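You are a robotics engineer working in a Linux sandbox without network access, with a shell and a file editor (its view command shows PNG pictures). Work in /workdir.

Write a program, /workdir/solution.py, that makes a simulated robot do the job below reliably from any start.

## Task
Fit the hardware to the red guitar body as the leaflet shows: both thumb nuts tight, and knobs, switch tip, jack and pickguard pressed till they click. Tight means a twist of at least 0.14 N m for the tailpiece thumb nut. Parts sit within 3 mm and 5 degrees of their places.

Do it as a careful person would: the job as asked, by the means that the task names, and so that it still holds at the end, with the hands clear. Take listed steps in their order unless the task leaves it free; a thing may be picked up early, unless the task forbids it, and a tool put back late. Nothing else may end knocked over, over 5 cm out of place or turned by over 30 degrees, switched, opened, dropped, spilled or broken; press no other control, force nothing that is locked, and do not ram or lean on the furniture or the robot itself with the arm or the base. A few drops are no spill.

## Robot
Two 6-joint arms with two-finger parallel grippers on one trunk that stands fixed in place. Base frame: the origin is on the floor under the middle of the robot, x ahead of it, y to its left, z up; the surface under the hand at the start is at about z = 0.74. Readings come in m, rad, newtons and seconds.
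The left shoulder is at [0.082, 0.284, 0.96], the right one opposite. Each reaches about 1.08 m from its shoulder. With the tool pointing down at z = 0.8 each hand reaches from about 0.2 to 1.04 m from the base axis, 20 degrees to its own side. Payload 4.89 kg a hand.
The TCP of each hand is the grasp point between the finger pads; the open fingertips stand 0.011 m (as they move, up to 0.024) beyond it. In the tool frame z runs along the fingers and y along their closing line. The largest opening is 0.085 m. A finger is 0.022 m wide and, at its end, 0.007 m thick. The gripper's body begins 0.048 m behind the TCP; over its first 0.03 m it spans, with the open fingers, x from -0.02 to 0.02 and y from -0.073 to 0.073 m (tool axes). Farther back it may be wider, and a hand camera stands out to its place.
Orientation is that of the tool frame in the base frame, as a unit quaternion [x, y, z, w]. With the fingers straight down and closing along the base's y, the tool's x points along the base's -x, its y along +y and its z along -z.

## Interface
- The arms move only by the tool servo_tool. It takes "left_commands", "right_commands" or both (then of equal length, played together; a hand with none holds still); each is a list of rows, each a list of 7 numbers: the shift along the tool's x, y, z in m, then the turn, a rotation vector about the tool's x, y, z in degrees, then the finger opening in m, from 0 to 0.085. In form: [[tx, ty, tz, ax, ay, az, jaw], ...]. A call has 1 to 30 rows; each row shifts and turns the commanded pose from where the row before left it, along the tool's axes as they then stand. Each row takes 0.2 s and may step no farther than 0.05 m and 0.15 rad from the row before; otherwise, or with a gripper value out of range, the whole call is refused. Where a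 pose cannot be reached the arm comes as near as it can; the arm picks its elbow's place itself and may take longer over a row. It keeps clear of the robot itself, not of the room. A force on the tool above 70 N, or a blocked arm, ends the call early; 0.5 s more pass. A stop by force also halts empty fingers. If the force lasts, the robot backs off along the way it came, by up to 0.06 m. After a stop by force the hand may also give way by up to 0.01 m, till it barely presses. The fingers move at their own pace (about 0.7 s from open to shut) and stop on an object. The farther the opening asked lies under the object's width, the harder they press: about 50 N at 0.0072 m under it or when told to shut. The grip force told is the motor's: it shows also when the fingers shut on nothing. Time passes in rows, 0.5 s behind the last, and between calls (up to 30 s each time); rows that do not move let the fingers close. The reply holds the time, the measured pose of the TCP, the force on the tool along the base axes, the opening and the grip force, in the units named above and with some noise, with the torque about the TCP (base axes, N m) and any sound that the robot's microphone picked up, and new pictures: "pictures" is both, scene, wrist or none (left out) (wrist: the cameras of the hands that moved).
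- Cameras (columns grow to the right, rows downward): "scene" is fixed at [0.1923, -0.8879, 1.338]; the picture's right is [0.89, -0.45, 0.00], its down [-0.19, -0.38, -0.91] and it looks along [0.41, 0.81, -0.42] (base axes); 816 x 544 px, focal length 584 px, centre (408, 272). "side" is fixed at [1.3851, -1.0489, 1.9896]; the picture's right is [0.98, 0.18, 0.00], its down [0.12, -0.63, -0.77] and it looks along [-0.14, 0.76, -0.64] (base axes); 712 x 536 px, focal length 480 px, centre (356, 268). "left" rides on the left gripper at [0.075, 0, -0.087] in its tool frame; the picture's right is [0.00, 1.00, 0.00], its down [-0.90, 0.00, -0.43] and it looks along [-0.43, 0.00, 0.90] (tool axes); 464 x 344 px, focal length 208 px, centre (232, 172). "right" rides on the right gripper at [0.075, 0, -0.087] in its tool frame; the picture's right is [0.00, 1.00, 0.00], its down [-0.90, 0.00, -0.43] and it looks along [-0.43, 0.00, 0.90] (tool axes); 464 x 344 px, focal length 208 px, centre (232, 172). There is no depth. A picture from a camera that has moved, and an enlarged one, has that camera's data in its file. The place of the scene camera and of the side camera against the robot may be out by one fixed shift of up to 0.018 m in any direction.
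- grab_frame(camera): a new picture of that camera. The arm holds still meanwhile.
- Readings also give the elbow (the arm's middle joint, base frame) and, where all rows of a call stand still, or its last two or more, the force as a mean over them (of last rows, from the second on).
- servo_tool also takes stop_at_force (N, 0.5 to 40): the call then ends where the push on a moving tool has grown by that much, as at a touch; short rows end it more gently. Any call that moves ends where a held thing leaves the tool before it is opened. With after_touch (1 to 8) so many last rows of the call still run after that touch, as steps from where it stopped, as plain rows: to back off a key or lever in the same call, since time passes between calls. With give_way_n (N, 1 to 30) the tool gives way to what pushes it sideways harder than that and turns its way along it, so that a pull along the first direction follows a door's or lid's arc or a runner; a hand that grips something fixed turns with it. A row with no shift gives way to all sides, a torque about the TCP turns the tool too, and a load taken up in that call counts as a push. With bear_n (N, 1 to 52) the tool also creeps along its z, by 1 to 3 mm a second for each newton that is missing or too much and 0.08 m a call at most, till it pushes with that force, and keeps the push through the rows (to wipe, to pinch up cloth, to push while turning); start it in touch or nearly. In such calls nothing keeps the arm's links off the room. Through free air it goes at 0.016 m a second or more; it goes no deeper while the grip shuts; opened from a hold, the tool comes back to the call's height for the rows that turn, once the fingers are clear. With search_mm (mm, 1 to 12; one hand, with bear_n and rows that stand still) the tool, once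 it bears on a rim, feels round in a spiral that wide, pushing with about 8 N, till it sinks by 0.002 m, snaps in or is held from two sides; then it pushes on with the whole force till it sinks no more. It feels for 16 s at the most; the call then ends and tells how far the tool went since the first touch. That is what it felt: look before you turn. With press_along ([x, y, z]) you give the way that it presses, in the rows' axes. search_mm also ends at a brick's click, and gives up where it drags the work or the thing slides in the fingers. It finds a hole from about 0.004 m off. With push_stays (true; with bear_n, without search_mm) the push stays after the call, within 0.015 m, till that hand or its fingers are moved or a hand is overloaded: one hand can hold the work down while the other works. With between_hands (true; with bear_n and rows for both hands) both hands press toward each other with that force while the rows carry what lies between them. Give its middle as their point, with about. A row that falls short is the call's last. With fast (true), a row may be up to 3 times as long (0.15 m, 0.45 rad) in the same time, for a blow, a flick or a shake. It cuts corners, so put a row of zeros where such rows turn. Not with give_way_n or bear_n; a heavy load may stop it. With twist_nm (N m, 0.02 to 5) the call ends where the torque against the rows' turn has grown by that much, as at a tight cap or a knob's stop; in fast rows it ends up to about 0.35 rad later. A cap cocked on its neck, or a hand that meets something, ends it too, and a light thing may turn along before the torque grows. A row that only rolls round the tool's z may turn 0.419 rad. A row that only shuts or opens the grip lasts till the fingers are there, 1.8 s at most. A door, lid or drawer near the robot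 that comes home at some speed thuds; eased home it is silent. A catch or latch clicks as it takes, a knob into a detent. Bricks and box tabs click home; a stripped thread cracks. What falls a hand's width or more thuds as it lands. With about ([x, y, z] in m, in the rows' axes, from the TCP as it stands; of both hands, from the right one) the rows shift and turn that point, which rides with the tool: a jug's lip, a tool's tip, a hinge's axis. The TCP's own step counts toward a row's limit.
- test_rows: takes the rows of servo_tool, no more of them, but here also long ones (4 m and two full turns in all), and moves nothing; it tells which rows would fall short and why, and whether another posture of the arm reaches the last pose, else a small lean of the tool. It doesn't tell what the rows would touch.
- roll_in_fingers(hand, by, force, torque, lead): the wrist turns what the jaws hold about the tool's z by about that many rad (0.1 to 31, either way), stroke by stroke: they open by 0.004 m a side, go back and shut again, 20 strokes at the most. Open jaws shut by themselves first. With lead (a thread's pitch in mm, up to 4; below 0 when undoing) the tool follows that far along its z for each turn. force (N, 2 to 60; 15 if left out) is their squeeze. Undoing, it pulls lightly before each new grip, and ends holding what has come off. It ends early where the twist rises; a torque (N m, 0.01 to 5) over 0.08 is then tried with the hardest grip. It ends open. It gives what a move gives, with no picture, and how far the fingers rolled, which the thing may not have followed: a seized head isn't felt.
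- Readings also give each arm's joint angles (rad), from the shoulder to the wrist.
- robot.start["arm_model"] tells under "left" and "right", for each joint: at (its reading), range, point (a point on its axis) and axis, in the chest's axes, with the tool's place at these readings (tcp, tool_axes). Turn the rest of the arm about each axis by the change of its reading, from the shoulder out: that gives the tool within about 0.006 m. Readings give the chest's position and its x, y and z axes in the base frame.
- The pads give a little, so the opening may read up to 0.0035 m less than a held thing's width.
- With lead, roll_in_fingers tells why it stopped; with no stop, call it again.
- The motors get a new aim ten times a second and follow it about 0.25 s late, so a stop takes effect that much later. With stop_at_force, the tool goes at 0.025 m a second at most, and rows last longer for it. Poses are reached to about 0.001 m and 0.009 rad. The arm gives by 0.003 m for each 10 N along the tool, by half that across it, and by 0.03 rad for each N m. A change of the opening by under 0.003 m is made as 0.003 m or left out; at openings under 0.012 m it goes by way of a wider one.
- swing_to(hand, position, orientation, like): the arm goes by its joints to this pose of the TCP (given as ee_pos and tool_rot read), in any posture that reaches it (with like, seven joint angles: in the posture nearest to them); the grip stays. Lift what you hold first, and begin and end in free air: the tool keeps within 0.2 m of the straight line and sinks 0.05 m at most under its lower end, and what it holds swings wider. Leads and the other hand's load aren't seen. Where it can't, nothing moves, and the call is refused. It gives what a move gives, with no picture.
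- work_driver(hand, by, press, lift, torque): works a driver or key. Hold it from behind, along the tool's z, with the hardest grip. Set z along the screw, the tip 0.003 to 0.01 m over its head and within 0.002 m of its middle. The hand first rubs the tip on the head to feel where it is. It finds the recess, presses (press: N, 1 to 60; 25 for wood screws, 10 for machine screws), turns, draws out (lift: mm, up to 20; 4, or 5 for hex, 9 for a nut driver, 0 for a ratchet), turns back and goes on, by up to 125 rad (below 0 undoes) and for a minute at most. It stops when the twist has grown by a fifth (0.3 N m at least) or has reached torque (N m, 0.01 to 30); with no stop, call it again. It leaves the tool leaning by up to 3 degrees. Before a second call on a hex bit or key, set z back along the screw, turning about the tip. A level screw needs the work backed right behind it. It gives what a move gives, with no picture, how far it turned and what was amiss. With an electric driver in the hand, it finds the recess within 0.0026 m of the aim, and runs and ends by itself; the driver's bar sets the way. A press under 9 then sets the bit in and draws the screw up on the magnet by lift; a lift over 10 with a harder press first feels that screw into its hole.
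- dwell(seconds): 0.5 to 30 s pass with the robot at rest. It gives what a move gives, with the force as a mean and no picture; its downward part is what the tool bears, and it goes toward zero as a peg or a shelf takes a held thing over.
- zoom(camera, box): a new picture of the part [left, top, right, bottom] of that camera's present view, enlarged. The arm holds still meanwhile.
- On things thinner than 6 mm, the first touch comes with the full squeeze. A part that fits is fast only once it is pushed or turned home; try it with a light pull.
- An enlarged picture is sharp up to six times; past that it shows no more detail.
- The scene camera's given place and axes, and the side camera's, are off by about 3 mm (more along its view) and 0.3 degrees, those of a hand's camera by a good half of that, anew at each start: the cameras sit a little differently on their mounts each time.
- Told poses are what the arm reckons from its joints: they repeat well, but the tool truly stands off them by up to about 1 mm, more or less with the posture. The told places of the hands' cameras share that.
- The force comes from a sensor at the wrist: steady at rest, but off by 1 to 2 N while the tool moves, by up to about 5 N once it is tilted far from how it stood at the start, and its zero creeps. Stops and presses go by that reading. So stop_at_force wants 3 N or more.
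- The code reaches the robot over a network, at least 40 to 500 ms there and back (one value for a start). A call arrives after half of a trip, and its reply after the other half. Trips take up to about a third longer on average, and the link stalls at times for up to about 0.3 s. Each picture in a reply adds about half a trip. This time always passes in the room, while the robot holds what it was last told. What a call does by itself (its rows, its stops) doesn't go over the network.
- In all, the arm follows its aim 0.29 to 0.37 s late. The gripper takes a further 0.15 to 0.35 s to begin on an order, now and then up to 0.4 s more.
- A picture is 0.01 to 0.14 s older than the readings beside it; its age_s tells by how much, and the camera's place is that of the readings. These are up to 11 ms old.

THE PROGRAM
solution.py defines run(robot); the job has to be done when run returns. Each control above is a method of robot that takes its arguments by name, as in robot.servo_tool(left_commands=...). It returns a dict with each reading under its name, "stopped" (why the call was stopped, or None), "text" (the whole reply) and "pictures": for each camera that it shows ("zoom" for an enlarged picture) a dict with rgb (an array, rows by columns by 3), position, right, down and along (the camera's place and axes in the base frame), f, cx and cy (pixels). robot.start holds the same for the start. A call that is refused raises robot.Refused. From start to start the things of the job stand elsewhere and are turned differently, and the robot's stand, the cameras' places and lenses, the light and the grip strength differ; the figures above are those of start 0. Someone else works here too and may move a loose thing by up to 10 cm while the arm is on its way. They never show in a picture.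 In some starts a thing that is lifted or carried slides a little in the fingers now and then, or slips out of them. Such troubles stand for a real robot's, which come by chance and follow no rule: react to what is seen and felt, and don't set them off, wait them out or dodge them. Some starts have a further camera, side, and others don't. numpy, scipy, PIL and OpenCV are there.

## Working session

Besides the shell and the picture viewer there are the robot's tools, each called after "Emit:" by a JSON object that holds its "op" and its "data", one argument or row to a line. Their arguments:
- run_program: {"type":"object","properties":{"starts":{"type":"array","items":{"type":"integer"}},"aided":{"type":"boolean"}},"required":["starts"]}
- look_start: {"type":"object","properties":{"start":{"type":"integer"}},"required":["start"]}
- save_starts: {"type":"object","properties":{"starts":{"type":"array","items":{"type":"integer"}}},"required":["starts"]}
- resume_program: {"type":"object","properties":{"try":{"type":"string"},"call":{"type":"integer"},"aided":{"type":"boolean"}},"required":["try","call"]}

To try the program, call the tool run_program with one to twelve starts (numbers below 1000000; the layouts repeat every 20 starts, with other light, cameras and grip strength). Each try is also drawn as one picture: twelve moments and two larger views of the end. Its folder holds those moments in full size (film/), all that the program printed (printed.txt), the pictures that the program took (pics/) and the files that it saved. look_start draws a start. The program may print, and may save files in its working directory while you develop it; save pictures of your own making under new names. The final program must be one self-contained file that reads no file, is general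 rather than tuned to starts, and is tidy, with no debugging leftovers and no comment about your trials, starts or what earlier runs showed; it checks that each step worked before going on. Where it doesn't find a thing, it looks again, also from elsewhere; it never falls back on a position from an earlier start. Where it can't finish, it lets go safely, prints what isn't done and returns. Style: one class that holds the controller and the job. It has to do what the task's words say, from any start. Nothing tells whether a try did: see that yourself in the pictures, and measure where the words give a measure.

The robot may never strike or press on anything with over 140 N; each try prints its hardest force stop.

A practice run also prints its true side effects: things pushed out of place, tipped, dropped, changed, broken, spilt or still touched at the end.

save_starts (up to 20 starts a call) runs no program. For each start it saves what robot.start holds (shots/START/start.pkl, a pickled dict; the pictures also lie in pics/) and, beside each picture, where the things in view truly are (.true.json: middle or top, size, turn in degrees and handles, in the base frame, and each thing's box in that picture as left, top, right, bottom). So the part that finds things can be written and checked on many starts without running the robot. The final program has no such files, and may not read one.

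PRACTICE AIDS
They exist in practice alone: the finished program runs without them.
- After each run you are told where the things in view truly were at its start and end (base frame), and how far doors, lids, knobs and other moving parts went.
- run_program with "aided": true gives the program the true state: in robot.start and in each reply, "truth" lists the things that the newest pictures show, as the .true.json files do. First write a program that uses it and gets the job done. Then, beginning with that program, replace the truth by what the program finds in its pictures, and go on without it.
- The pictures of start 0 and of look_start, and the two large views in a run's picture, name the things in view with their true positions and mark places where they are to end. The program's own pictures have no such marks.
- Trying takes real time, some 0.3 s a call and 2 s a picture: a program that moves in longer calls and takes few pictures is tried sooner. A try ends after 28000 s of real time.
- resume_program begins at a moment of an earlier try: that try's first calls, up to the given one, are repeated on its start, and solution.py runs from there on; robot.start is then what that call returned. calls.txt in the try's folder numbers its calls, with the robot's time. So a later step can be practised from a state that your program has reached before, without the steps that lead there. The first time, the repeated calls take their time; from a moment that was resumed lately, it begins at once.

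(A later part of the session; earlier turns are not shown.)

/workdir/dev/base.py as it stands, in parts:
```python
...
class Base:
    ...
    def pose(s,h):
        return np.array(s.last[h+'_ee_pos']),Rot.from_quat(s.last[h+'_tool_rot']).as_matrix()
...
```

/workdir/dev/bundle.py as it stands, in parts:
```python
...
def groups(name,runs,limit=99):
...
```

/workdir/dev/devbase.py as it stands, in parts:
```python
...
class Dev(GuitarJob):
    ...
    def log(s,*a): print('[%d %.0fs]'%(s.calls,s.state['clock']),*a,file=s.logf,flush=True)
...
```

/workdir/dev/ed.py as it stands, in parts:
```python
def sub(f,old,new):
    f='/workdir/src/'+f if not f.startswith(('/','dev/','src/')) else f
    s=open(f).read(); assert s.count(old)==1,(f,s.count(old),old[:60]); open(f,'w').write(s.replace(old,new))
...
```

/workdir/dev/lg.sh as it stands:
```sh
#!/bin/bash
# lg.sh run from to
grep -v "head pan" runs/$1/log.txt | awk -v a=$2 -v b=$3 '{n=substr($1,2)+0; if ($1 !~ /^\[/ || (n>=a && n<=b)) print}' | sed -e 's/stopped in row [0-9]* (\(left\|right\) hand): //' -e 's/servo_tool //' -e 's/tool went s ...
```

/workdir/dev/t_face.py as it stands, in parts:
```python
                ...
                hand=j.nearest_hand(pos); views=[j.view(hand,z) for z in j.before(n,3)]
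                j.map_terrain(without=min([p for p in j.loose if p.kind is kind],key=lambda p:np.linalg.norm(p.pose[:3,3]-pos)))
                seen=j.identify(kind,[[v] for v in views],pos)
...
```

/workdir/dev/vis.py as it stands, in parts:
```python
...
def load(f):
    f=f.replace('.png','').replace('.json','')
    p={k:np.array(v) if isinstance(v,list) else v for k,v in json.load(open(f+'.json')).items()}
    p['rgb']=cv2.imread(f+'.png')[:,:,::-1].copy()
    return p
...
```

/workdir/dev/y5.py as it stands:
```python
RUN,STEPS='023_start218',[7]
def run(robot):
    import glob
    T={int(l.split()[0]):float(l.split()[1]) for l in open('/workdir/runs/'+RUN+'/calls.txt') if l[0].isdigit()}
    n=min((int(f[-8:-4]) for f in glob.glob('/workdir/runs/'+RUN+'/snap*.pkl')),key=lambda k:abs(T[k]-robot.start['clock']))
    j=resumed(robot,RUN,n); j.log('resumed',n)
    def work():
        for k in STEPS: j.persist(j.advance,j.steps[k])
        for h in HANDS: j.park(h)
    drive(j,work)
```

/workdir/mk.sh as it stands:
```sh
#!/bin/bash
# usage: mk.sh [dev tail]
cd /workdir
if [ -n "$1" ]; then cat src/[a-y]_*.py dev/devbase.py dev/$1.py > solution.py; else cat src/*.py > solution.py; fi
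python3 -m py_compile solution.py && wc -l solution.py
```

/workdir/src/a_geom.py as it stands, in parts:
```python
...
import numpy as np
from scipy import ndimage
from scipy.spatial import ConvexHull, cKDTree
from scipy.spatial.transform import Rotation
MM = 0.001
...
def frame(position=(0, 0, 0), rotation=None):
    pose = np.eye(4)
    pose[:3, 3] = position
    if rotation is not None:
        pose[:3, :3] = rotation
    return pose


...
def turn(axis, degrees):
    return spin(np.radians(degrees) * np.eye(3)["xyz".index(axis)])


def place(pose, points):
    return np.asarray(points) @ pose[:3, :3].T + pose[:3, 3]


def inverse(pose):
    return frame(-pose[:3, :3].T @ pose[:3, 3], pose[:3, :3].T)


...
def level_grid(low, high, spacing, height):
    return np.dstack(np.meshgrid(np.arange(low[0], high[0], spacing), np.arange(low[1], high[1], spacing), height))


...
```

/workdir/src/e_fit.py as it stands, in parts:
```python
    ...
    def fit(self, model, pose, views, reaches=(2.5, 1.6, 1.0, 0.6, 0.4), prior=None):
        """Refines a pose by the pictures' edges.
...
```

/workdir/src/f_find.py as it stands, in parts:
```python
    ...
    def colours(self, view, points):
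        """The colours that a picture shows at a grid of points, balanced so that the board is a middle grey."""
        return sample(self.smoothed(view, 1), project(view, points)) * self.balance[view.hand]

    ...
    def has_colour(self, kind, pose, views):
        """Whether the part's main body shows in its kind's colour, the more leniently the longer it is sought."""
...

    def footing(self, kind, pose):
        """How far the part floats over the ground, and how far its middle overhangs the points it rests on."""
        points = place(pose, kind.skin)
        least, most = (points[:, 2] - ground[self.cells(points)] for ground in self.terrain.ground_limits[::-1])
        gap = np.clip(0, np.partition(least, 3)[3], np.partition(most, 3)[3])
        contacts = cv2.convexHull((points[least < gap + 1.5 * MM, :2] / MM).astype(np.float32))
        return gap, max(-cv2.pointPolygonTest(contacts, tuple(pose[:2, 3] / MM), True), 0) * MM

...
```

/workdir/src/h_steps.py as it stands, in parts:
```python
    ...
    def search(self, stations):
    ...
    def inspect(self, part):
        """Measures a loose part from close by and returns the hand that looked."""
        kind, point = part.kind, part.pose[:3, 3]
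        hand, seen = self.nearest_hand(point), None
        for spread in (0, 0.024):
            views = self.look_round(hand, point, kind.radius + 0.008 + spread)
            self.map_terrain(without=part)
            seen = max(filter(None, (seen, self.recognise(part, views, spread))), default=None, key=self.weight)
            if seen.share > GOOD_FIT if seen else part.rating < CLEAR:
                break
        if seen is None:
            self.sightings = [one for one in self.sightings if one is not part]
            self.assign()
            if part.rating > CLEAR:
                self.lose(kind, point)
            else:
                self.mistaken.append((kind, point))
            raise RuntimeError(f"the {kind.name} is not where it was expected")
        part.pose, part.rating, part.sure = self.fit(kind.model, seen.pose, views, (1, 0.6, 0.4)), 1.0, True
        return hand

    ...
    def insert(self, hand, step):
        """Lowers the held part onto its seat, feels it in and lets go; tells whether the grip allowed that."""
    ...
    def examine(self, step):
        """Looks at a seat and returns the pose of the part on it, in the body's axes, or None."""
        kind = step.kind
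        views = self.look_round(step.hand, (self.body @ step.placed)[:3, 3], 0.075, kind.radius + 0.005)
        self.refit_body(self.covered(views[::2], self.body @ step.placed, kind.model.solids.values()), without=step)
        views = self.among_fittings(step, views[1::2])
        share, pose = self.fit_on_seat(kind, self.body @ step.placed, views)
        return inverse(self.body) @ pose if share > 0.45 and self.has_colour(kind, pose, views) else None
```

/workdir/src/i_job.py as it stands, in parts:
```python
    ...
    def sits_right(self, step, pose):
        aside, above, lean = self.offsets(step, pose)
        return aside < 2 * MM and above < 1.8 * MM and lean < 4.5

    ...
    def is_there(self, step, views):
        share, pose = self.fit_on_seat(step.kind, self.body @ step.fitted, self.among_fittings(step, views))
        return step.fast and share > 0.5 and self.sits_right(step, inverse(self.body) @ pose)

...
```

```bash
cd /workdir && python3 - <<'EOF'
import re
s=open('dev/t_face.py').read()
s=s.replace("without=min([p for p in j.loose if p.kind is kind],key=lambda p:np.linalg.norm(p.pose[:3,3]-pos))","without=min([p for p in j.loose if p.kind is kind],key=lambda p:np.linalg.norm(p.pose[:3,3]-pos),default=None)")
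open('dev/t_face.py','w').write(s)
EOF
OMP_NUM_THREADS=1 timeout 570 python3 dev/t_face.py; cat > /tmp/f2.py <<'EOF'
import sys,pickle,numpy as np,cv2
sys.path.insert(0,'/workdir/dev')
from vis import sheet
out=pickle.load(open('/tmp/face.pkl','rb'))
rows=[]
for run,n,what,t,rgb,ok,ang in out:
    if ok.sum()<8: continue
    g=np.log(rgb[:,ok].mean(2)+20)
    mid=g[12:20].mean(0); l=g[:4].mean(0); r=g[-4:].mean(0)
    rng=np.ptp(g,axis=0)
    # departure from a straight slope across the face
    y=np.linspace(-1,1,len(g)); res=g-np.polyval(np.polyfit(y,g,1),y[:,None]); 
    rows.append((run,n,what,t,ang,ok.sum(),np.median(rng),np.quantile(rng,.3),np.median(np.ptp(res,axis=0)),np.ptp(np.median(g-g.mean(0),axis=1))))
for r in sorted(rows,key=lambda r:r[6])[:60]: print('%s %d %s %s ang %.0f n %d  %.2f %.2f %.2f %.2f'%r)
print(len(rows)); print([ '%.2f'%r[6] for r in rows if r[0]=='028_start232'])
EOF
python3 /tmp/f2.py
```

```text
238
028_start232 409 exam  180 ang 25 n 35  0.04 0.03 0.01 0.04
028_start232 409 exam  180 ang 35 n 35  0.05 0.04 0.05 0.03
028_start232 1004 exam  180 ang 35 n 35  0.06 0.05 0.06 0.04
028_start232 1004 exam  180 ang 26 n 35  0.07 0.05 0.01 0.06
028_start232 409 exam  180 ang 25 n 35  0.10 0.08 0.02 0.10
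028_start232 1004 exam  180 ang 25 n 35  0.11 0.09 0.02 0.11
028_start232 337 insp  90 ang 72 n 35  0.15 0.14 0.05 0.15
028_start232 337 insp  90 ang 113 n 35  0.25 0.15 0.18 0.19
014_start140 256 exam  0 ang 22 n 35  0.26 0.20 0.18 0.11
028_start231 209 insp  14 ang 31 n 35  0.26 0.20 0.17 0.18
028_start226 255 exam  0 ang 23 n 35  0.26 0.19 0.19 0.13
023_start210 247 exam  0 ang 22 n 35  0.26 0.18 0.19 0.18
023_start200 255 exam  0 ang 23 n 35  0.27 0.19 0.18 0.13
014_start155 255 exam  0 ang 23 n 35  0.27 0.19 0.20 0.17
028_start224 260 exam  0 ang 22 n 35  0.29 0.17 0.19 0.15
028_start221 263 exam  0 ang 22 n 35  0.29 0.17 0.19 0.16
023_start205 247 exam  0 ang 35 n 35  0.29 0.28 0.27 0.22
014_start155 208 insp  0 ang 21 n 35  0.29 0.27 0.25 0.27
014_start153 248 exam  0 ang 23 n 35  0.29 0.23 0.26 0.22
023_start210 208 insp  0 ang 23 n 35  0.31 0.21 0.30 0.30
023_start216 249 exam  0 ang 22 n 35  0.32 0.20 0.21 0.15
014_start145 248 exam  0 ang 35 n 35  0.32 0.31 0.32 0.27
028_start221 216 insp  0 ang 22 n 35  0.32 0.20 0.23 0.25
028_start223 216 insp  0 ang 23 n 35  0.32 0.31 0.32 0.27
018_start166 248 exam  0 ang 23 n 35  0.33 0.27 0.27 0.23
028_start223 266 insp  0 ang 23 n 35  0.33 0.32 0.29 0.26
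018_start169 247 exam  0 ang 23 n 35  0.34 0.21 0.23 0.20
018_start166 789 exam  0 ang 23 n 35  0.34 0.31 0.32 0.29
018_start171 296 exam  0 ang 25 n 35  0.34 0.27 0.30 0.21
018_start172 208 insp  0 ang 25 n 35  0.34 0.31 0.28 0.27
014_start155 223 held ? ang 36 n 35  0.35 0.30 0.31 0.30
018_start164 247 exam  0 ang 22 n 35  0.36 0.21 0.26 0.29
028_start232 222 insp  0 ang 23 n 35  0.36 0.28 0.29 0.27
018_start164 247 exam  0 ang 23 n 35  0.36 0.23 0.26 0.34
018_start163 381 insp  0 ang 24 n 35  0.37 0.27 0.24 0.36
018_start177 316 exam  0 ang 25 n 35  0.37 0.26 0.27 0.22
014_start145 209 insp  0 ang 26 n 35  0.38 0.23 0.23 0.31
018_start171 257 insp  14 ang 32 n 35  0.38 0.27 0.35 0.26
028_start224 223 held ? ang 35 n 35  0.39 0.24 0.38 0.22
014_start142 208 insp  0 ang 25 n 35  0.41 0.34 0.27 0.24
018_start163 420 exam  0 ang 25 n 35  0.41 0.26 0.18 0.37
014_start153 248 exam  0 ang 23 n 35  0.42 0.25 0.32 0.34
018_start166 248 exam  0 ang 23 n 35  0.42 0.25 0.30 0.45
018_start172 247 exam  0 ang 26 n 35  0.43 0.29 0.33 0.34
019_start197 112 exam  0 ang 26 n 35  0.44 0.31 0.33 0.33
018_start163 381 insp  0 ang 22 n 35  0.44 0.42 0.31 0.47
028_start227 389 insp  0 ang 23 n 35  0.45 0.43 0.44 0.40
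018_start167 244 exam  0 ang 25 n 35  0.45 0.31 0.30 0.35
023_start200 208 insp  0 ang 24 n 35  0.45 0.37 0.40 0.39
023_start202 208 insp  0 ang 26 n 35  0.45 0.41 0.32 0.24
014_start140 208 insp  0 ang 23 n 35  0.46 0.38 0.40 0.35
018_start164 208 insp  13 ang 28 n 35  0.46 0.43 0.33 0.44
028_start229 356 exam  0 ang 22 n 35  0.46 0.21 0.33 0.46
023_start202 249 exam  0 ang 26 n 35  0.46 0.32 0.32 0.38
023_start200 208 insp  0 ang 22 n 35  0.46 0.31 0.48 0.46
014_start140 208 insp  0 ang 23 n 35  0.47 0.29 0.43 0.38
018_start177 277 insp  0 ang 25 n 35  0.48 0.38 0.31 0.42
018_start172 208 insp  0 ang 23 n 35  0.48 0.33 0.46 0.45
023_start218 249 exam  0 ang 26 n 35  0.48 0.30 0.30 0.35
023_start205 208 insp  0 ang 27 n 35  0.49 0.25 0.32 0.44
238
['0.36', '0.58', '0.58', '0.25', '0.49', '0.15', '0.10', '0.05', '0.04', '0.11', '0.06', '0.07', '0.70', '1.11', '0.69']
```

```bash
cd /workdir && cat > /tmp/ex.py <<'EOF'
import glob,re,collections,numpy as np
np.set_printoptions(precision=2,suppress=True,linewidth=200)
D=collections.defaultdict(list);R=collections.defaultdict(list)
for f in sorted(glob.glob('/workdir/runs/0[12][3489]*/log.txt')):
    if f.split('/')[3][:3] in('013','014','029'): continue
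    for l in open(f):
        m=re.search(r'EXAM (.*) ok share (\S+) aside (\S+) above (\S+) lean (\S+)',l)
        if m: D[m[1]].append([float(x) for x in m.groups()[1:]]+[f.split('/')[3]+l.split()[0]])
        m=re.search(r'REVIEW (.*) (\S+) \[(.*)\]',l)
        if m: R[m[1]].append([float(m[2])]+[float(x) for x in m[3].split()]+[f.split('/')[3]+l.split()[0]])
for name,T in (('EXAM',D),('REVIEW',R)):
  for k,v in T.items():
    a=np.array([x[:4] for x in v]); print(name,k,len(a),'share',np.quantile(a[:,0],[0,.1,.5]),'aside',np.quantile(a[:,1],[.5,.9,1]),'above',np.quantile(a[:,2],[0,.1,.5,.9,1]),'lean',np.quantile(a[:,3],[.5,.9,1]))
    for x in v:
        if x[0]<.52 or x[1]>1.5 or x[2]>1.4 or x[3]>3.5: print('      ',x)
EOF
python3 /tmp/ex.py
```

```text
EXAM black pickup 24 share [0.79 0.82 0.86] aside [0.4 0.6 0.7] above [-0.4 -0.2 -0.   0.2  0.2] lean [0.75 0.97 1.2 ]
EXAM cream pickup 23 share [0.61 0.63 0.69] aside [0.4 0.5 0.7] above [-0.3   0.1   0.3   0.48  0.8 ] lean [1.3  1.68 3.7 ]
       [0.61, 0.7, 0.1, 3.7, '028_start232[165']
EXAM bridge 23 share [0.71 0.72 0.77] aside [0.3 0.4 0.5] above [-0.1   0.32  0.6   0.9   1.3 ] lean [0.3 0.5 0.6]
EXAM tailpiece 27 share [0.6  0.63 0.69] aside [0.5 0.7 1. ] above [-1.   -0.64 -0.3   0.2   0.6 ] lean [0.4  0.54 1.2 ]
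EXAM thumb nut 50 share [0.61 0.66 0.73] aside [0.2 0.3 0.4] above [-0.8  -0.6  -0.3   0.02  5.4 ] lean [0.1 0.2 0.3]
       [0.72, 0.3, 5.0, 0.1, '019_start187[158']
       [0.74, 0.1, 5.4, 0.2, '019_start197[158']
EXAM jack 24 share [0.62 0.76 0.85] aside [0.2 0.5 0.5] above [0.1  0.3  0.55 1.27 1.6 ] lean [0.2 0.3 0.4]
       [0.84, 0.5, 1.6, 0.3, '023_start210[406']
       [0.62, 0.5, 1.6, 0.2, '028_start226[400']
EXAM control plate 32 share [0.47 0.73 0.79] aside [0.4 0.7 2.4] above [0.1  0.21 0.75 1.   7.9 ] lean [0.6 1.1 7.7]
       [0.75, 2.4, 7.9, 6.7, '018_start169[450']
       [0.47, 0.6, 6.9, 7.7, '028_start221[488']
       [0.62, 0.7, 1.7, 0.9, '028_start232[1013']
EXAM knob 69 share [0.62 0.66 0.71] aside [0.2  0.42 0.6 ] above [-0.6 -0.1  0.2  0.5  1. ] lean [0.3  0.62 1.1 ]
EXAM switch tip 24 share [0.56 0.58 0.66] aside [0.4  0.77 1.  ] above [-0.7  -0.17  0.1   0.37  0.6 ] lean [0.2  0.37 4.3 ]
       [0.66, 1.0, 0.6, 4.3, '018_start167[645']
EXAM pickguard 29 share [0.76 0.77 0.83] aside [0.2  0.42 0.9 ] above [-0.3  -0.12  0.3   1.4   2.2 ] lean [0.4  0.92 1.2 ]
       [0.77, 0.5, 1.9, 0.3, '018_start166[745']
       [0.76, 0.6, 2.2, 0.3, '028_start232[959']
REVIEW black pickup 21 share [0.68 0.72 0.8 ] aside [0.4 0.5 0.8] above [-0.4 -0.3  0.   0.3  0.4] lean [0.6 1.4 2.5]
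REVIEW cream pickup 21 share [0.55 0.56 0.63] aside [0.3 0.4 0.6] above [0.1 0.3 0.5 1.  1.5] lean [1.7 2.1 2.5]
       [0.56, 0.3, 1.5, 1.9, '028_start231[799']
REVIEW pickguard 21 share [0.72 0.76 0.83] aside [0.2 0.4 0.5] above [0.  0.1 0.2 0.8 1. ] lean [0.7 1.2 1.4]
REVIEW bridge 21 share [0.58 0.64 0.7 ] aside [0.3 0.4 0.6] above [0.3 0.4 0.7 1.1 1.2] lean [0.3 0.5 0.7]
REVIEW tailpiece 21 share [0.49 0.5  0.63] aside [0.5 0.7 1. ] above [-0.4 -0.3 -0.1  0.5  1.4] lean [0.5 0.7 9. ]
       [0.54, 0.3, 1.4, 9.0, '018_start166[780']
       [0.5, 0.6, 0.4, 0.6, '018_start166[803']
       [0.49, 0.3, -0.1, 0.6, '028_start232[994']
       [0.5, 0.3, -0.3, 0.7, '028_start232[1044']
REVIEW thumb nut 42 share [0.59 0.62 0.69] aside [0.2 0.3 0.5] above [-1.  -0.7 -0.3  0.1  0.3] lean [0.3 0.4 0.5]
REVIEW jack 21 share [0.7  0.73 0.78] aside [0.2 0.4 0.6] above [0.  0.3 0.7 1.2 1.6] lean [0.2 0.3 0.4]
       [0.73, 0.6, 1.6, 0.2, '023_start210[793']
REVIEW control plate 21 share [0.76 0.78 0.8 ] aside [0.4 0.5 0.8] above [0.1 0.2 1.4 1.8 3.5] lean [ 0.9  3.6 10.1]
       [0.77, 0.2, 1.6, 0.6, '018_start166[780']
       [0.82, 0.2, 1.8, 3.6, '018_start166[803']
       [0.78, 0.4, 1.6, 1.2, '018_start167[727']
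       [0.83, 0.3, 0.1, 4.1, '018_start177[929']
       [0.78, 0.5, 1.6, 0.6, '023_start210[793']
       [0.82, 0.4, 1.7, 0.6, '023_start214[955']
       [0.82, 0.4, 1.5, 0.5, '028_start221[866']
       [0.79, 0.2, 1.5, 0.6, '028_start226[854']
       [0.8, 0.4, 3.5, 10.1, '028_start229[881']
       [0.76, 0.4, 2.3, 1.9, '028_start232[994']
       [0.79, 0.4, 1.8, 1.1, '028_start232[1044']
REVIEW knob 63 share [0.48 0.53 0.62] aside [0.6 1.  1.3] above [-3.6  -2.7  -0.1   0.58  1.3 ] lean [ 0.6   2.48 32.  ]
       [0.51, 0.9, -0.3, 0.3, '018_start166[780']
       [0.51, 0.8, -2.8, 0.6, '018_start166[803']
       [0.49, 0.7, -3.6, 2.5, '028_start232[994']
       [0.57, 0.1, -1.9, 32.0, '028_start232[994']
       [0.48, 0.5, -0.5, 6.4, '028_start232[1044']
       [0.5, 0.5, -1.5, 1.0, '028_start232[1044']
REVIEW switch tip 21 share [0.52 0.56 0.63] aside [0.5 0.8 0.9] above [-0.5  0.1  0.4  1.3  1.3] lean [0.2 1.4 4.2]
       [0.66, 0.9, 1.0, 4.2, '018_start167[727']
```

```bash
cd /workdir && dev/lg.sh 028_start232 925 1060 200; echo; dev/lg.sh 018_start166 725 780 200
```

```text
[927 1747s]   held 0.62  [-0.2 -0.3  0.4] [-0.3 -0.6 -0.2] w 41.2
[934 1759s]   body 0.76 [-2.2  0.4 -0.3] [ 0.  -0.1  0. ]
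[935 1759s]   held 0.75  [ 0.5  0.3 -0.2] [ 0.2  0.8 -0.5] w 41.2
[939 1765s]     over [ 0.6  0.  10.6] F [ 0.5 -0.3  0.6] w 41.2
[940 1769s]     felt [ 0.9 -0.5  1.6] F [ 0.9 -1.2  1.2] w 41.2
[943 1774s]     pressed [ 1.1 -0.9  1.4] F [ 0.8 -0.4  6.3] w 41.2
[948 1784s]     pressed [ 0.8 -0.7  1.2] F [ 1.9 -1.4  4.1] w 41.2
[949 1786s]     let go F [ 1.9 -1.4  4.1] w 41.2 sprang [0.  0.  0.1]
[959 1794s]   body 0.64 [ 0.9  0.3 -0.4] [-0.  0. -0.]
[959 1794s] EXAM pickguard ok share 0.76 aside 0.6 above 2.2 lean 0.3  | truth d [-0.7  1.6  0.6] tilt 0
[965 1809s]     felt [ 0.4 -0.3 -0.3] F [0.8 0.1 1.9] w 0.0
[966 1812s]   > heard: snap
[970 1819s]     pressed [ 0.5 -0.4 -1.6] F [ 2.  -0.8  4.4] w 0.0
[980 1827s]   body 0.65 [ 0.1  0.  -0.5] [-0. -0.  0.]
[980 1827s] EXAM pickguard ok share 0.78 aside 0.2 above 1.1 lean 0.8 fast | truth d [-0.4  1.2  0. ] tilt 0
[987 1844s]   body 0.70 [ 1.  -0.6  1.1] [0.  0.1 0.1]
[987 1844s] REVIEW black pickup 0.77 [0.8 0.3 0.4] 
[987 1844s] REVIEW cream pickup 0.62 [0.3 1.1 2.3] 
[987 1844s] REVIEW pickguard 0.83 [0.3 1.  0.8] 
[994 1862s]   body 0.61 [-0.8  0.9 -0. ] [-0.  -0.   0.1]
[994 1862s] REVIEW bridge 0.58 [0.3 0.7 0.6] 
[994 1862s] REVIEW tailpiece 0.49 [ 0.3 -0.1  0.6] REOPENED
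[994 1862s] REVIEW thumb nut 0.65 [ 0.2 -0.7  0.3] 
[994 1862s] REVIEW thumb nut 0.59 [ 0.3 -0.7  0.2] 
[994 1862s] REVIEW jack 0.70 [0.2 0.4 0.4] 
[994 1862s] REVIEW control plate 0.76 [0.4 2.3 1.9] REOPENED
[994 1862s] REVIEW knob 0.49 [ 0.7 -3.6  2.5] REOPENED
[994 1862s] REVIEW knob 0.57 [ 0.1 -1.9 32. ] REOPENED
[994 1862s] REVIEW knob 0.64 [0.5 0.9 0.3] 
[994 1862s] REVIEW switch tip 0.58 [0.5 1.3 0.5] 
[1004 1892s]   body 0.71 [ 1.1 -0.8 -0.2] [-0.  0. -0.]
[1004 1892s] EXAM tailpiece ok share 0.71 aside 0.4 above -0.7 lean 0.7 fast | truth d [-0.8 -0.4  0.2] tilt 180
[1013 1902s]   body 0.66 [-0.  -0.   0.3] [-0.   0.  -0.1]
[1013 1902s] EXAM control plate ok share 0.62 aside 0.7 above 1.7 lean 0.9 fast | truth d [-1.  -0.4  2.4] tilt 0
[1022 1912s]   body 0.69 [ 0.3  0.2 -0.1] [ 0. -0.  0.]
[1022 1912s] EXAM knob ok share 0.71 aside 0.3 above -0.2 lean 0.9 fast | truth d [-0.9 -0.6  0.7] tilt 0
[1031 1921s]   body 0.65 [-0.1 -0.1  0.3] [ 0.  0. -0.]
[1031 1921s] EXAM knob ok share 0.74 aside 0.3 above -0.6 lean 1.1 fast | truth d [-0.7 -0.5  0.8] tilt 0
[1037 1930s]   body 0.68 [-0.5 -0.1 -0.5] [-0.   0.1  0.1]
[1037 1930s] REVIEW black pickup 0.80 [0.7 0.1 0.5] 
[1037 1930s] REVIEW cream pickup 0.60 [0.4 1.  2.5] 
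[1037 1930s] REVIEW pickguard 0.79 [0.4 0.6 0.7] 
[1044 1948s]   body 0.63 [-0.6  0.9  0. ] [ 0.  -0.1  0. ]
[1044 1948s] REVIEW bridge 0.59 [0.4 0.8 0.7] 
[1044 1948s] REVIEW tailpiece 0.50 [ 0.3 -0.3  0.7] 
[1044 1948s] REVIEW thumb nut 0.67 [ 0.2 -0.9  0.5] 
[1044 1948s] REVIEW thumb nut 0.62 [ 0.3 -0.8  0.4] 
[1044 1948s] REVIEW jack 0.70 [0.2 0.3 0.3] 
[1044 1948s] REVIEW control plate 0.79 [0.4 1.8 1.1] 
[1044 1948s] REVIEW knob 0.48 [ 0.5 -0.5  6.4] REOPENED
[1044 1948s] REVIEW knob 0.50 [ 0.5 -1.5  1. ] 
[1044 1948s] REVIEW knob 0.65 [ 0.3 -1.   0.9] 
[1044 1948s] REVIEW switch tip 0.56 [ 0.2 -0.5  0.9] 
[1054 1974s]   body 0.71 [ 1.1 -0.9  0.3] [-0. -0. -0.]
[1054 1974s] EXAM knob ok share 0.70 aside 0.3 above -0.4 lean 1.1 fast | truth d [-1.  -0.5  0.7] tilt 0

[725 1657s]   body 0.62 [ 1.3 -0.6 -0.5] [-0.   0.1  0.2]
[726 1657s]   held 0.74  [ 0.2  0.2 -0.6] [-0.2 -0.2 -0.4] w 41.2
[730 1666s]     over [-0.3 -0.2 11.2] F [ 0.2 -0.3  0.5] w 41.2
[731 1668s]     felt [-0.3 -0.8  8.4] F [ 0.4 -0.6  1.7] w 41.2
[732 1671s]     felt [-0.4 -0.5  8.4] F [ 0.4 -0.1  2.4] w 41.2
[733 1678s]   > the left : [0.0008, 0.0034, -0.0056] | it sank and bears again, or is held from two sides
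[734 1680s]     searched [0.9 2.4 3.5] F [-0.1  0.   0.5] w 40.8
[735 1682s]     let go F [-0.1  0.   0.5] w 40.8 sprang [0.  0.  0.1]
[745 1693s]   body 0.56 [-1.6  0.6  0.4] [-0.   0.1 -0.3]
[745 1693s] EXAM pickguard ok share 0.77 aside 0.5 above 1.9 lean 0.3  | truth d [0.3 0.6 0.7] tilt 0
[751 1710s]     felt [ 0.9 -0.2 -0.2] F [ 0.2 -0.1  1.6] w 0.0
[752 1713s]   > heard: snap
[756 1721s]     pressed [ 0.3  0.2 -1.4] F [ 2.  -2.2  4. ] w 0.0
[766 1732s]   body 0.58 [0.1 0.1 0. ] [ 0.  0. -0.]
[766 1732s] EXAM pickguard ok share 0.79 aside 0.4 above 0.3 lean 0.4 fast | truth d [0.2 0.6 0.2] tilt 0
[773 1751s]   body 0.59 [-0.2 -0.4  0.2] [-0.  -0.2  0.1]
[773 1751s] REVIEW black pickup 0.68 [ 0.4 -0.   1.4] 
[773 1751s] REVIEW cream pickup 0.59 [0.2 1.  1.8] 
[773 1751s] REVIEW pickguard 0.79 [0.2 0.7 0.3] 
[780 1770s]   body 0.59 [ 0.5  0.4 -0.7] [0.  0.1 0.1]
[780 1770s] REVIEW bridge 0.64 [0.2 1.2 0.1] 
[780 1770s] REVIEW tailpiece 0.54 [0.3 1.4 9. ] REOPENED
[780 1770s] REVIEW thumb nut 0.70 [0.3 0.  0.4] 
[780 1770s] REVIEW thumb nut 0.61 [ 0.2 -0.   0.1] 
[780 1770s] REVIEW jack 0.73 [0.2 1.2 0.3] 
[780 1770s] REVIEW control plate 0.77 [0.2 1.6 0.6] 
[780 1770s] REVIEW knob 0.52 [ 0.8 -2.6  0.8] 
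[780 1770s] REVIEW knob 0.51 [ 0.9 -0.3  0.3] 
[780 1770s] REVIEW knob 0.61 [0.5 0.5 0.4] 
[780 1770s] REVIEW switch tip 0.52 [0.5 0.6 0.1] 
```

```bash
cd /workdir && cat dev/ed.py && cat > /tmp/f3.py <<'EOF'
import sys,pickle,numpy as np,cv2,collections
from scipy.signal import detrend
out=pickle.load(open('/tmp/face.pkl','rb'))
G=collections.defaultdict(list)
for run,n,what,t,rgb,ok,ang in out:
    if what=='held' or ang>60: continue
    g=np.log(rgb[:,3:-3].mean(2)+20)
    g=cv2.blur(g,(3,1))
    G[run,n,what,t].append(np.median(np.ptp(detrend(g,axis=0),axis=0)))
for k,v in sorted(G.items(),key=lambda kv:min(kv[1]))[:14]: print(k,np.round(v,3))
print(len(G))
EOF
python3 /tmp/f3.py
```

```text
def sub(f,old,new):
    f='/workdir/src/'+f if not f.startswith(('/','dev/','src/')) else f
    s=open(f).read(); assert s.count(old)==1,(f,s.count(old),old[:60]); open(f,'w').write(s.replace(old,new))
def cut(f,a,b,new):
    f='/workdir/src/'+f if not f.startswith(('/','dev/','src/')) else f
    s=open(f).read(); assert s.count(a)==1,(f,s.count(a),a); i=s.index(a); k=s.index(b,i) if b else len(s); open(f,'w').write(s[:i]+new+s[k:])
('028_start232', 1004, 'exam', ' 180') [0.013 0.049 0.007]
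('028_start232', 409, 'exam', ' 180') [0.016 0.037 0.007]
('028_start231', 209, 'insp', ' 14') [0.161 0.783 0.706]
('018_start163', 420, 'exam', ' 0') [0.335 0.175 0.732]
('023_start200', 255, 'exam', ' 0') [0.176 0.776 0.758]
('028_start226', 255, 'exam', ' 0') [0.176 0.706 0.681]
('014_start140', 256, 'exam', ' 0') [0.18  0.793 0.771]
('028_start224', 260, 'exam', ' 0') [0.181 0.77  0.773]
('023_start210', 247, 'exam', ' 0') [0.184 0.781 0.749]
('018_start172', 208, 'insp', ' 0') [0.463 0.19  0.455]
('014_start142', 208, 'insp', ' 0') [0.652 0.193 0.646]
('028_start221', 263, 'exam', ' 0') [0.193 0.8   0.876]
('014_start155', 255, 'exam', ' 0') [0.201 0.762 0.772]
('023_start216', 249, 'exam', ' 0') [0.206 0.642 0.619]
67
```

```bash
cd /workdir && python3 - <<'EOF'
import sys; sys.path.insert(0,'dev')
from ed import *
sub('src/a_geom.py',"from scipy import ndimage\n","from scipy import ndimage, signal\n")
sub('src/f_find.py','''    def footing(self, kind, pose):''','''    def right_way_up(self, kind, pose, views):
        """The tailpiece has the same outline upside down, but its domed top shows in bands and its underside evenly."""
        if kind.name != "tailpiece" or abs(pose[2, 2]) < 0.8:
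            return pose
        upright, overturned = sorted((pose, pose @ frame(rotation=turn("x", 180))), key=lambda one: -one[2, 2])
        face = place(upright, level_grid((-0.028, -0.006), (0.028, 0.0062), 0.4 * MM, 5.7 * MM))
        shades = [cv2.blur(np.log(self.colours(view, face).mean(axis=2) + 20), (15, 1)) for view in views]
        bands = [np.median(np.ptp(signal.detrend(shade, axis=0), axis=0)) for shade in shades]
        return upright if np.median(bands) > 0.15 else overturned

    def footing(self, kind, pose):''')
sub('src/h_steps.py','''        part.pose, part.rating, part.sure = self.fit(kind.model, seen.pose, views, (1, 0.6, 0.4)), 1.0, True
''','''        part.pose = self.right_way_up(kind, self.fit(kind.model, seen.pose, views, (1, 0.6, 0.4)), views)
        part.rating, part.sure = 1.0, True
''')
sub('src/h_steps.py','''        return inverse(self.body) @ pose if share > 0.45 and self.has_colour(kind, pose, views) else None
''','''        if share < 0.45 or not self.has_colour(kind, pose, views):
            return None
        return inverse(self.body) @ self.right_way_up(kind, pose, views)
''')
sub('src/i_job.py',"return aside < 2 * MM and above < 1.8 * MM and lean < 4.5","return aside < 2 * MM and above < (1.5 if step.kind.screws else 2.5) * MM and lean < 4.5")
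sub('src/i_job.py',"step.fast and share > 0.5 and","step.fast and share > 0.45 and")
sub('dev/y5.py',"'023_start218',[7]","'028_start232',[3]")
EOF
./mk.sh y5; awk 'length>120' src/*.py; sed -n 395,404p runs/028_start232/calls.txt; ls runs/028_start232/snap*.pkl | tr '\n' ' '
```

```text
2510 solution.py
395 572.2 s servo_tool
396 573.7 s servo_tool
397 575.2 s servo_tool
398 581.0 s servo_tool
399 582.7 s servo_tool
400 584.4 s servo_tool
401 587.6 s servo_tool
402 587.7 s zoom
403 587.8 s zoom
404 589.8 s servo_tool
runs/028_start232/snap0008.pkl runs/028_start232/snap0088.pkl runs/028_start232/snap0111.pkl runs/028_start232/snap0120.pkl runs/028_start232/snap0141.pkl runs/028_start232/snap0156.pkl runs/028_start232/snap0165.pkl runs/028_start232/snap0186.pkl runs/028_start232/snap0201.pkl runs/028_start232/snap0210.pkl runs/028_start232/snap0237.pkl runs/028_start232/snap0239.pkl runs/028_start232/snap0267.pkl runs/028_start232/snap0352.pkl runs/028_start232/snap0385.pkl runs/028_start232/snap0400.pkl runs/028_start232/snap0409.pkl runs/028_start232/snap0431.pkl runs/028_start232/snap0450.pkl runs/028_start232/snap0459.pkl runs/028_start232/snap0480.pkl runs/028_start232/snap0499.pkl runs/028_start232/snap0508.pkl runs/028_start232/snap0530.pkl runs/028_start232/snap0554.pkl runs/028_start232/snap0563.pkl runs/028_start232/snap0584.pkl runs/028_start232/snap0609.pkl runs/028_start232/snap0618.pkl runs/028_start232/snap0639.pkl runs/028_start232/snap0664.pkl runs/028_start232/snap0673.pkl runs/028_start232/snap0694.pkl runs/028_start232/snap0712.pkl runs/028_start232/snap0721.pkl runs/028_start232/snap0742.pkl runs/028_start232/snap0759.pkl runs/028_start232/snap0768.pkl runs/028_start232/snap0789.pkl runs/028_start232/snap0799.pkl runs/028_start232/snap0820.pkl runs/028_start232/snap0830.pkl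 runs/028_start232/snap0851.pkl runs/028_start232/snap0869.pkl runs/028_start232/snap0878.pkl runs/028_start232/snap0898.pkl runs/028_start232/snap0927.pkl runs/028_start232/snap0950.pkl runs/028_start232/snap0994.pkl runs/028_start232/snap1004.pkl runs/028_start232/snap1013.pkl runs/028_start232/snap1022.pkl runs/028_start232/snap1044.pkl 
```

Emit:
{"op": "resume_program", "data": {
  "try": "028_start232",
  "call": 400,
  "aided": true
}}

```text
start 232: the program ran to its end; ended at 772 s after 96 calls; force stops 0; side effects: none; picture: runs/029_start232/film.png
truly, at the start (base frame, m): cream bar pickup middle [0.844, 0.28, 0.761], turned 92.0 degrees; black bar pickup middle [0.846, 0.36, 0.761], turned 23.0 degrees; six-saddle bridge middle [0.582, 0.141, 0.755], turned -1.0 degrees; stop tailpiece middle [0.685, 0.262, 0.754], turned 136.0 degrees; control plate middle [0.906, -0.33, 0.761], turned 133.0 degrees; amber control knob middle [0.76, -0.265, 0.757], turned -90.0 degrees; amber control knob middle [0.798, -0.295, 0.757], turned 155.0 degrees; amber control knob middle [0.692, -0.232, 0.757], turned 36.0 degrees; tailpiece thumb nut middle [0.605, 0.318, 0.754], turned 87.0 degrees; tailpiece thumb nut middle [0.758, 0.372, 0.754], turned 47.0 degrees; switch tip middle [0.841, -0.426, 0.746], turned -82.0 degrees; output jack cup middle [0.564, -0.253, 0.762], turned 64.0 degrees; raised pickguard middle [0.59, -0.378, 0.757], turned -54.0 degrees; blue patch plug middle [0.805, 0.432, 0.747], turned -90.0 degrees; blue patch plug middle [0.805, 0.474, 0.747], turned -90.0 degrees; red patch plug middle [0.805, 0.516, 0.747], turned -90.0 degrees
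truly, at the end (base frame, m): cream bar pickup middle [0.735, -0.085, 0.784], turned 90.0 degrees; black bar pickup middle [0.735, 0.005, 0.784], turned 90.0 degrees; six-saddle bridge middle [0.735, 0.045, 0.798], turned 90.0 degrees; stop tailpiece middle [0.736, 0.089, 0.795], turned 90.0 degrees; control plate middle [0.906, -0.33, 0.761], turned 133.0 degrees; amber control knob middle [0.76, -0.265, 0.757], turned -90.0 degrees; amber control knob middle [0.798, -0.295, 0.757], turned 155.0 degrees; amber control knob middle [0.692, -0.232, 0.757], turned 36.0 degrees; tailpiece thumb nut middle [0.605, 0.318, 0.754], turned 87.0 degrees; tailpiece thumb nut middle [0.758, 0.372, 0.754], turned 47.0 degrees; switch tip middle [0.841, -0.426, 0.746], turned -82.0 degrees; output jack cup middle [0.564, -0.253, 0.762], turned 64.0 degrees; raised pickguard middle [0.59, -0.378, 0.757], turned -54.0 degrees
fitted 4 cpu 31 MB 314
```

```bash
cd /workdir && dev/lg.sh 029_start232 0 2000 220
```

```text
[400 584s] resumed 400
[409 600s]   body 0.77 [ 0.8 -0.5  0.2] [-0.  0.  0.]
[409 600s] EXAM tailpiece ok share 0.70 aside 0.4 above -0.6 lean 0.5  | truth d [-1.2 -0.5  0.7] tilt 180
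[409 600s] TROUBLE the tailpiece does not sit right
[422 622s] inspect tailpiece [735.1  89.5 796. ] tilt 178.9 share 0.50 rating 0.22 | truth d [0.1 0.5 1. ] tilt 180
[422 622s] plan pass left cost 14.8 lean 15 grip lean 165 width 17.6 spread 32.0 in hand [-19.3  -0.   27.9] [ -23.5   -0.  -178.5] t 11
[425 640s]   last look 0.76
[437 661s]   held 0.80  [ 0.2 -0.1 -0.2] [ 0.1 -0.1  0.3] w 18.0
[439 666s]   held 0.70  [ 0.  -0.  -0.2] [ 0.4  0.1 -0.2] w 18.0
[455 695s]   offered 0.79 [-1.1  0.6  2.1] [ 0.1  0.4 -0.1] at [714.6 220.  836. ] taker in hand [14.1  0.  11.8] [  -0. -135.   -0.] leans 60 60
[455 695s]   last look 0.44
[466 717s]     let go F [ 3.4  3.7 -0.4] w 18.0 sprang [ 0.4  0.  -0.2]
[470 727s]   held 0.85  [-0.4 -0.1  0.6] [-0.2  0.2 -0.2] w 18.0
[478 742s]   body 0.67 [-1.1  0.5 -0.8] [ 0. -0. -0.]
[479 742s]   held 0.83  [-0.1 -0.1  0.1] [ 0.2 -0.   0. ] w 18.0
[483 749s]     over [-0.2 -0.5 21.6] F [ 0.7 -1.6 -0.1] w 18.0
[484 755s]     felt [-0.5 -0.2  0.3] F [ 1.2 -1.5  1.2] w 18.0
[485 756s]     let go F [ 1.2 -1.5  1.2] w 18.0 sprang [0. 0. 0.]
[495 766s]   body 0.77 [ 0.8 -0.5  0.9] [-0.  0.  0.]
[495 766s] EXAM tailpiece ok share 0.70 aside 0.6 above -0.4 lean 0.4  | truth d [-1.3 -0.5  1. ] tilt 0
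```

```bash
cd /workdir && ./mk.sh && awk 'length>120' solution.py; grep -nE "truth|open\(|pickle|imwrite|print\(" solution.py; python3 -m pyflakes solution.py 2>&1 | head; cp solution.py dev/final_v1.py
```

```text
2362 solution.py
2318:        print(f"Trying again: {trouble}.")
2358:        print(f"Not fitted: {undone}." if undone else "All the hardware is fitted.")
python3.13: No module named pyflakes
```

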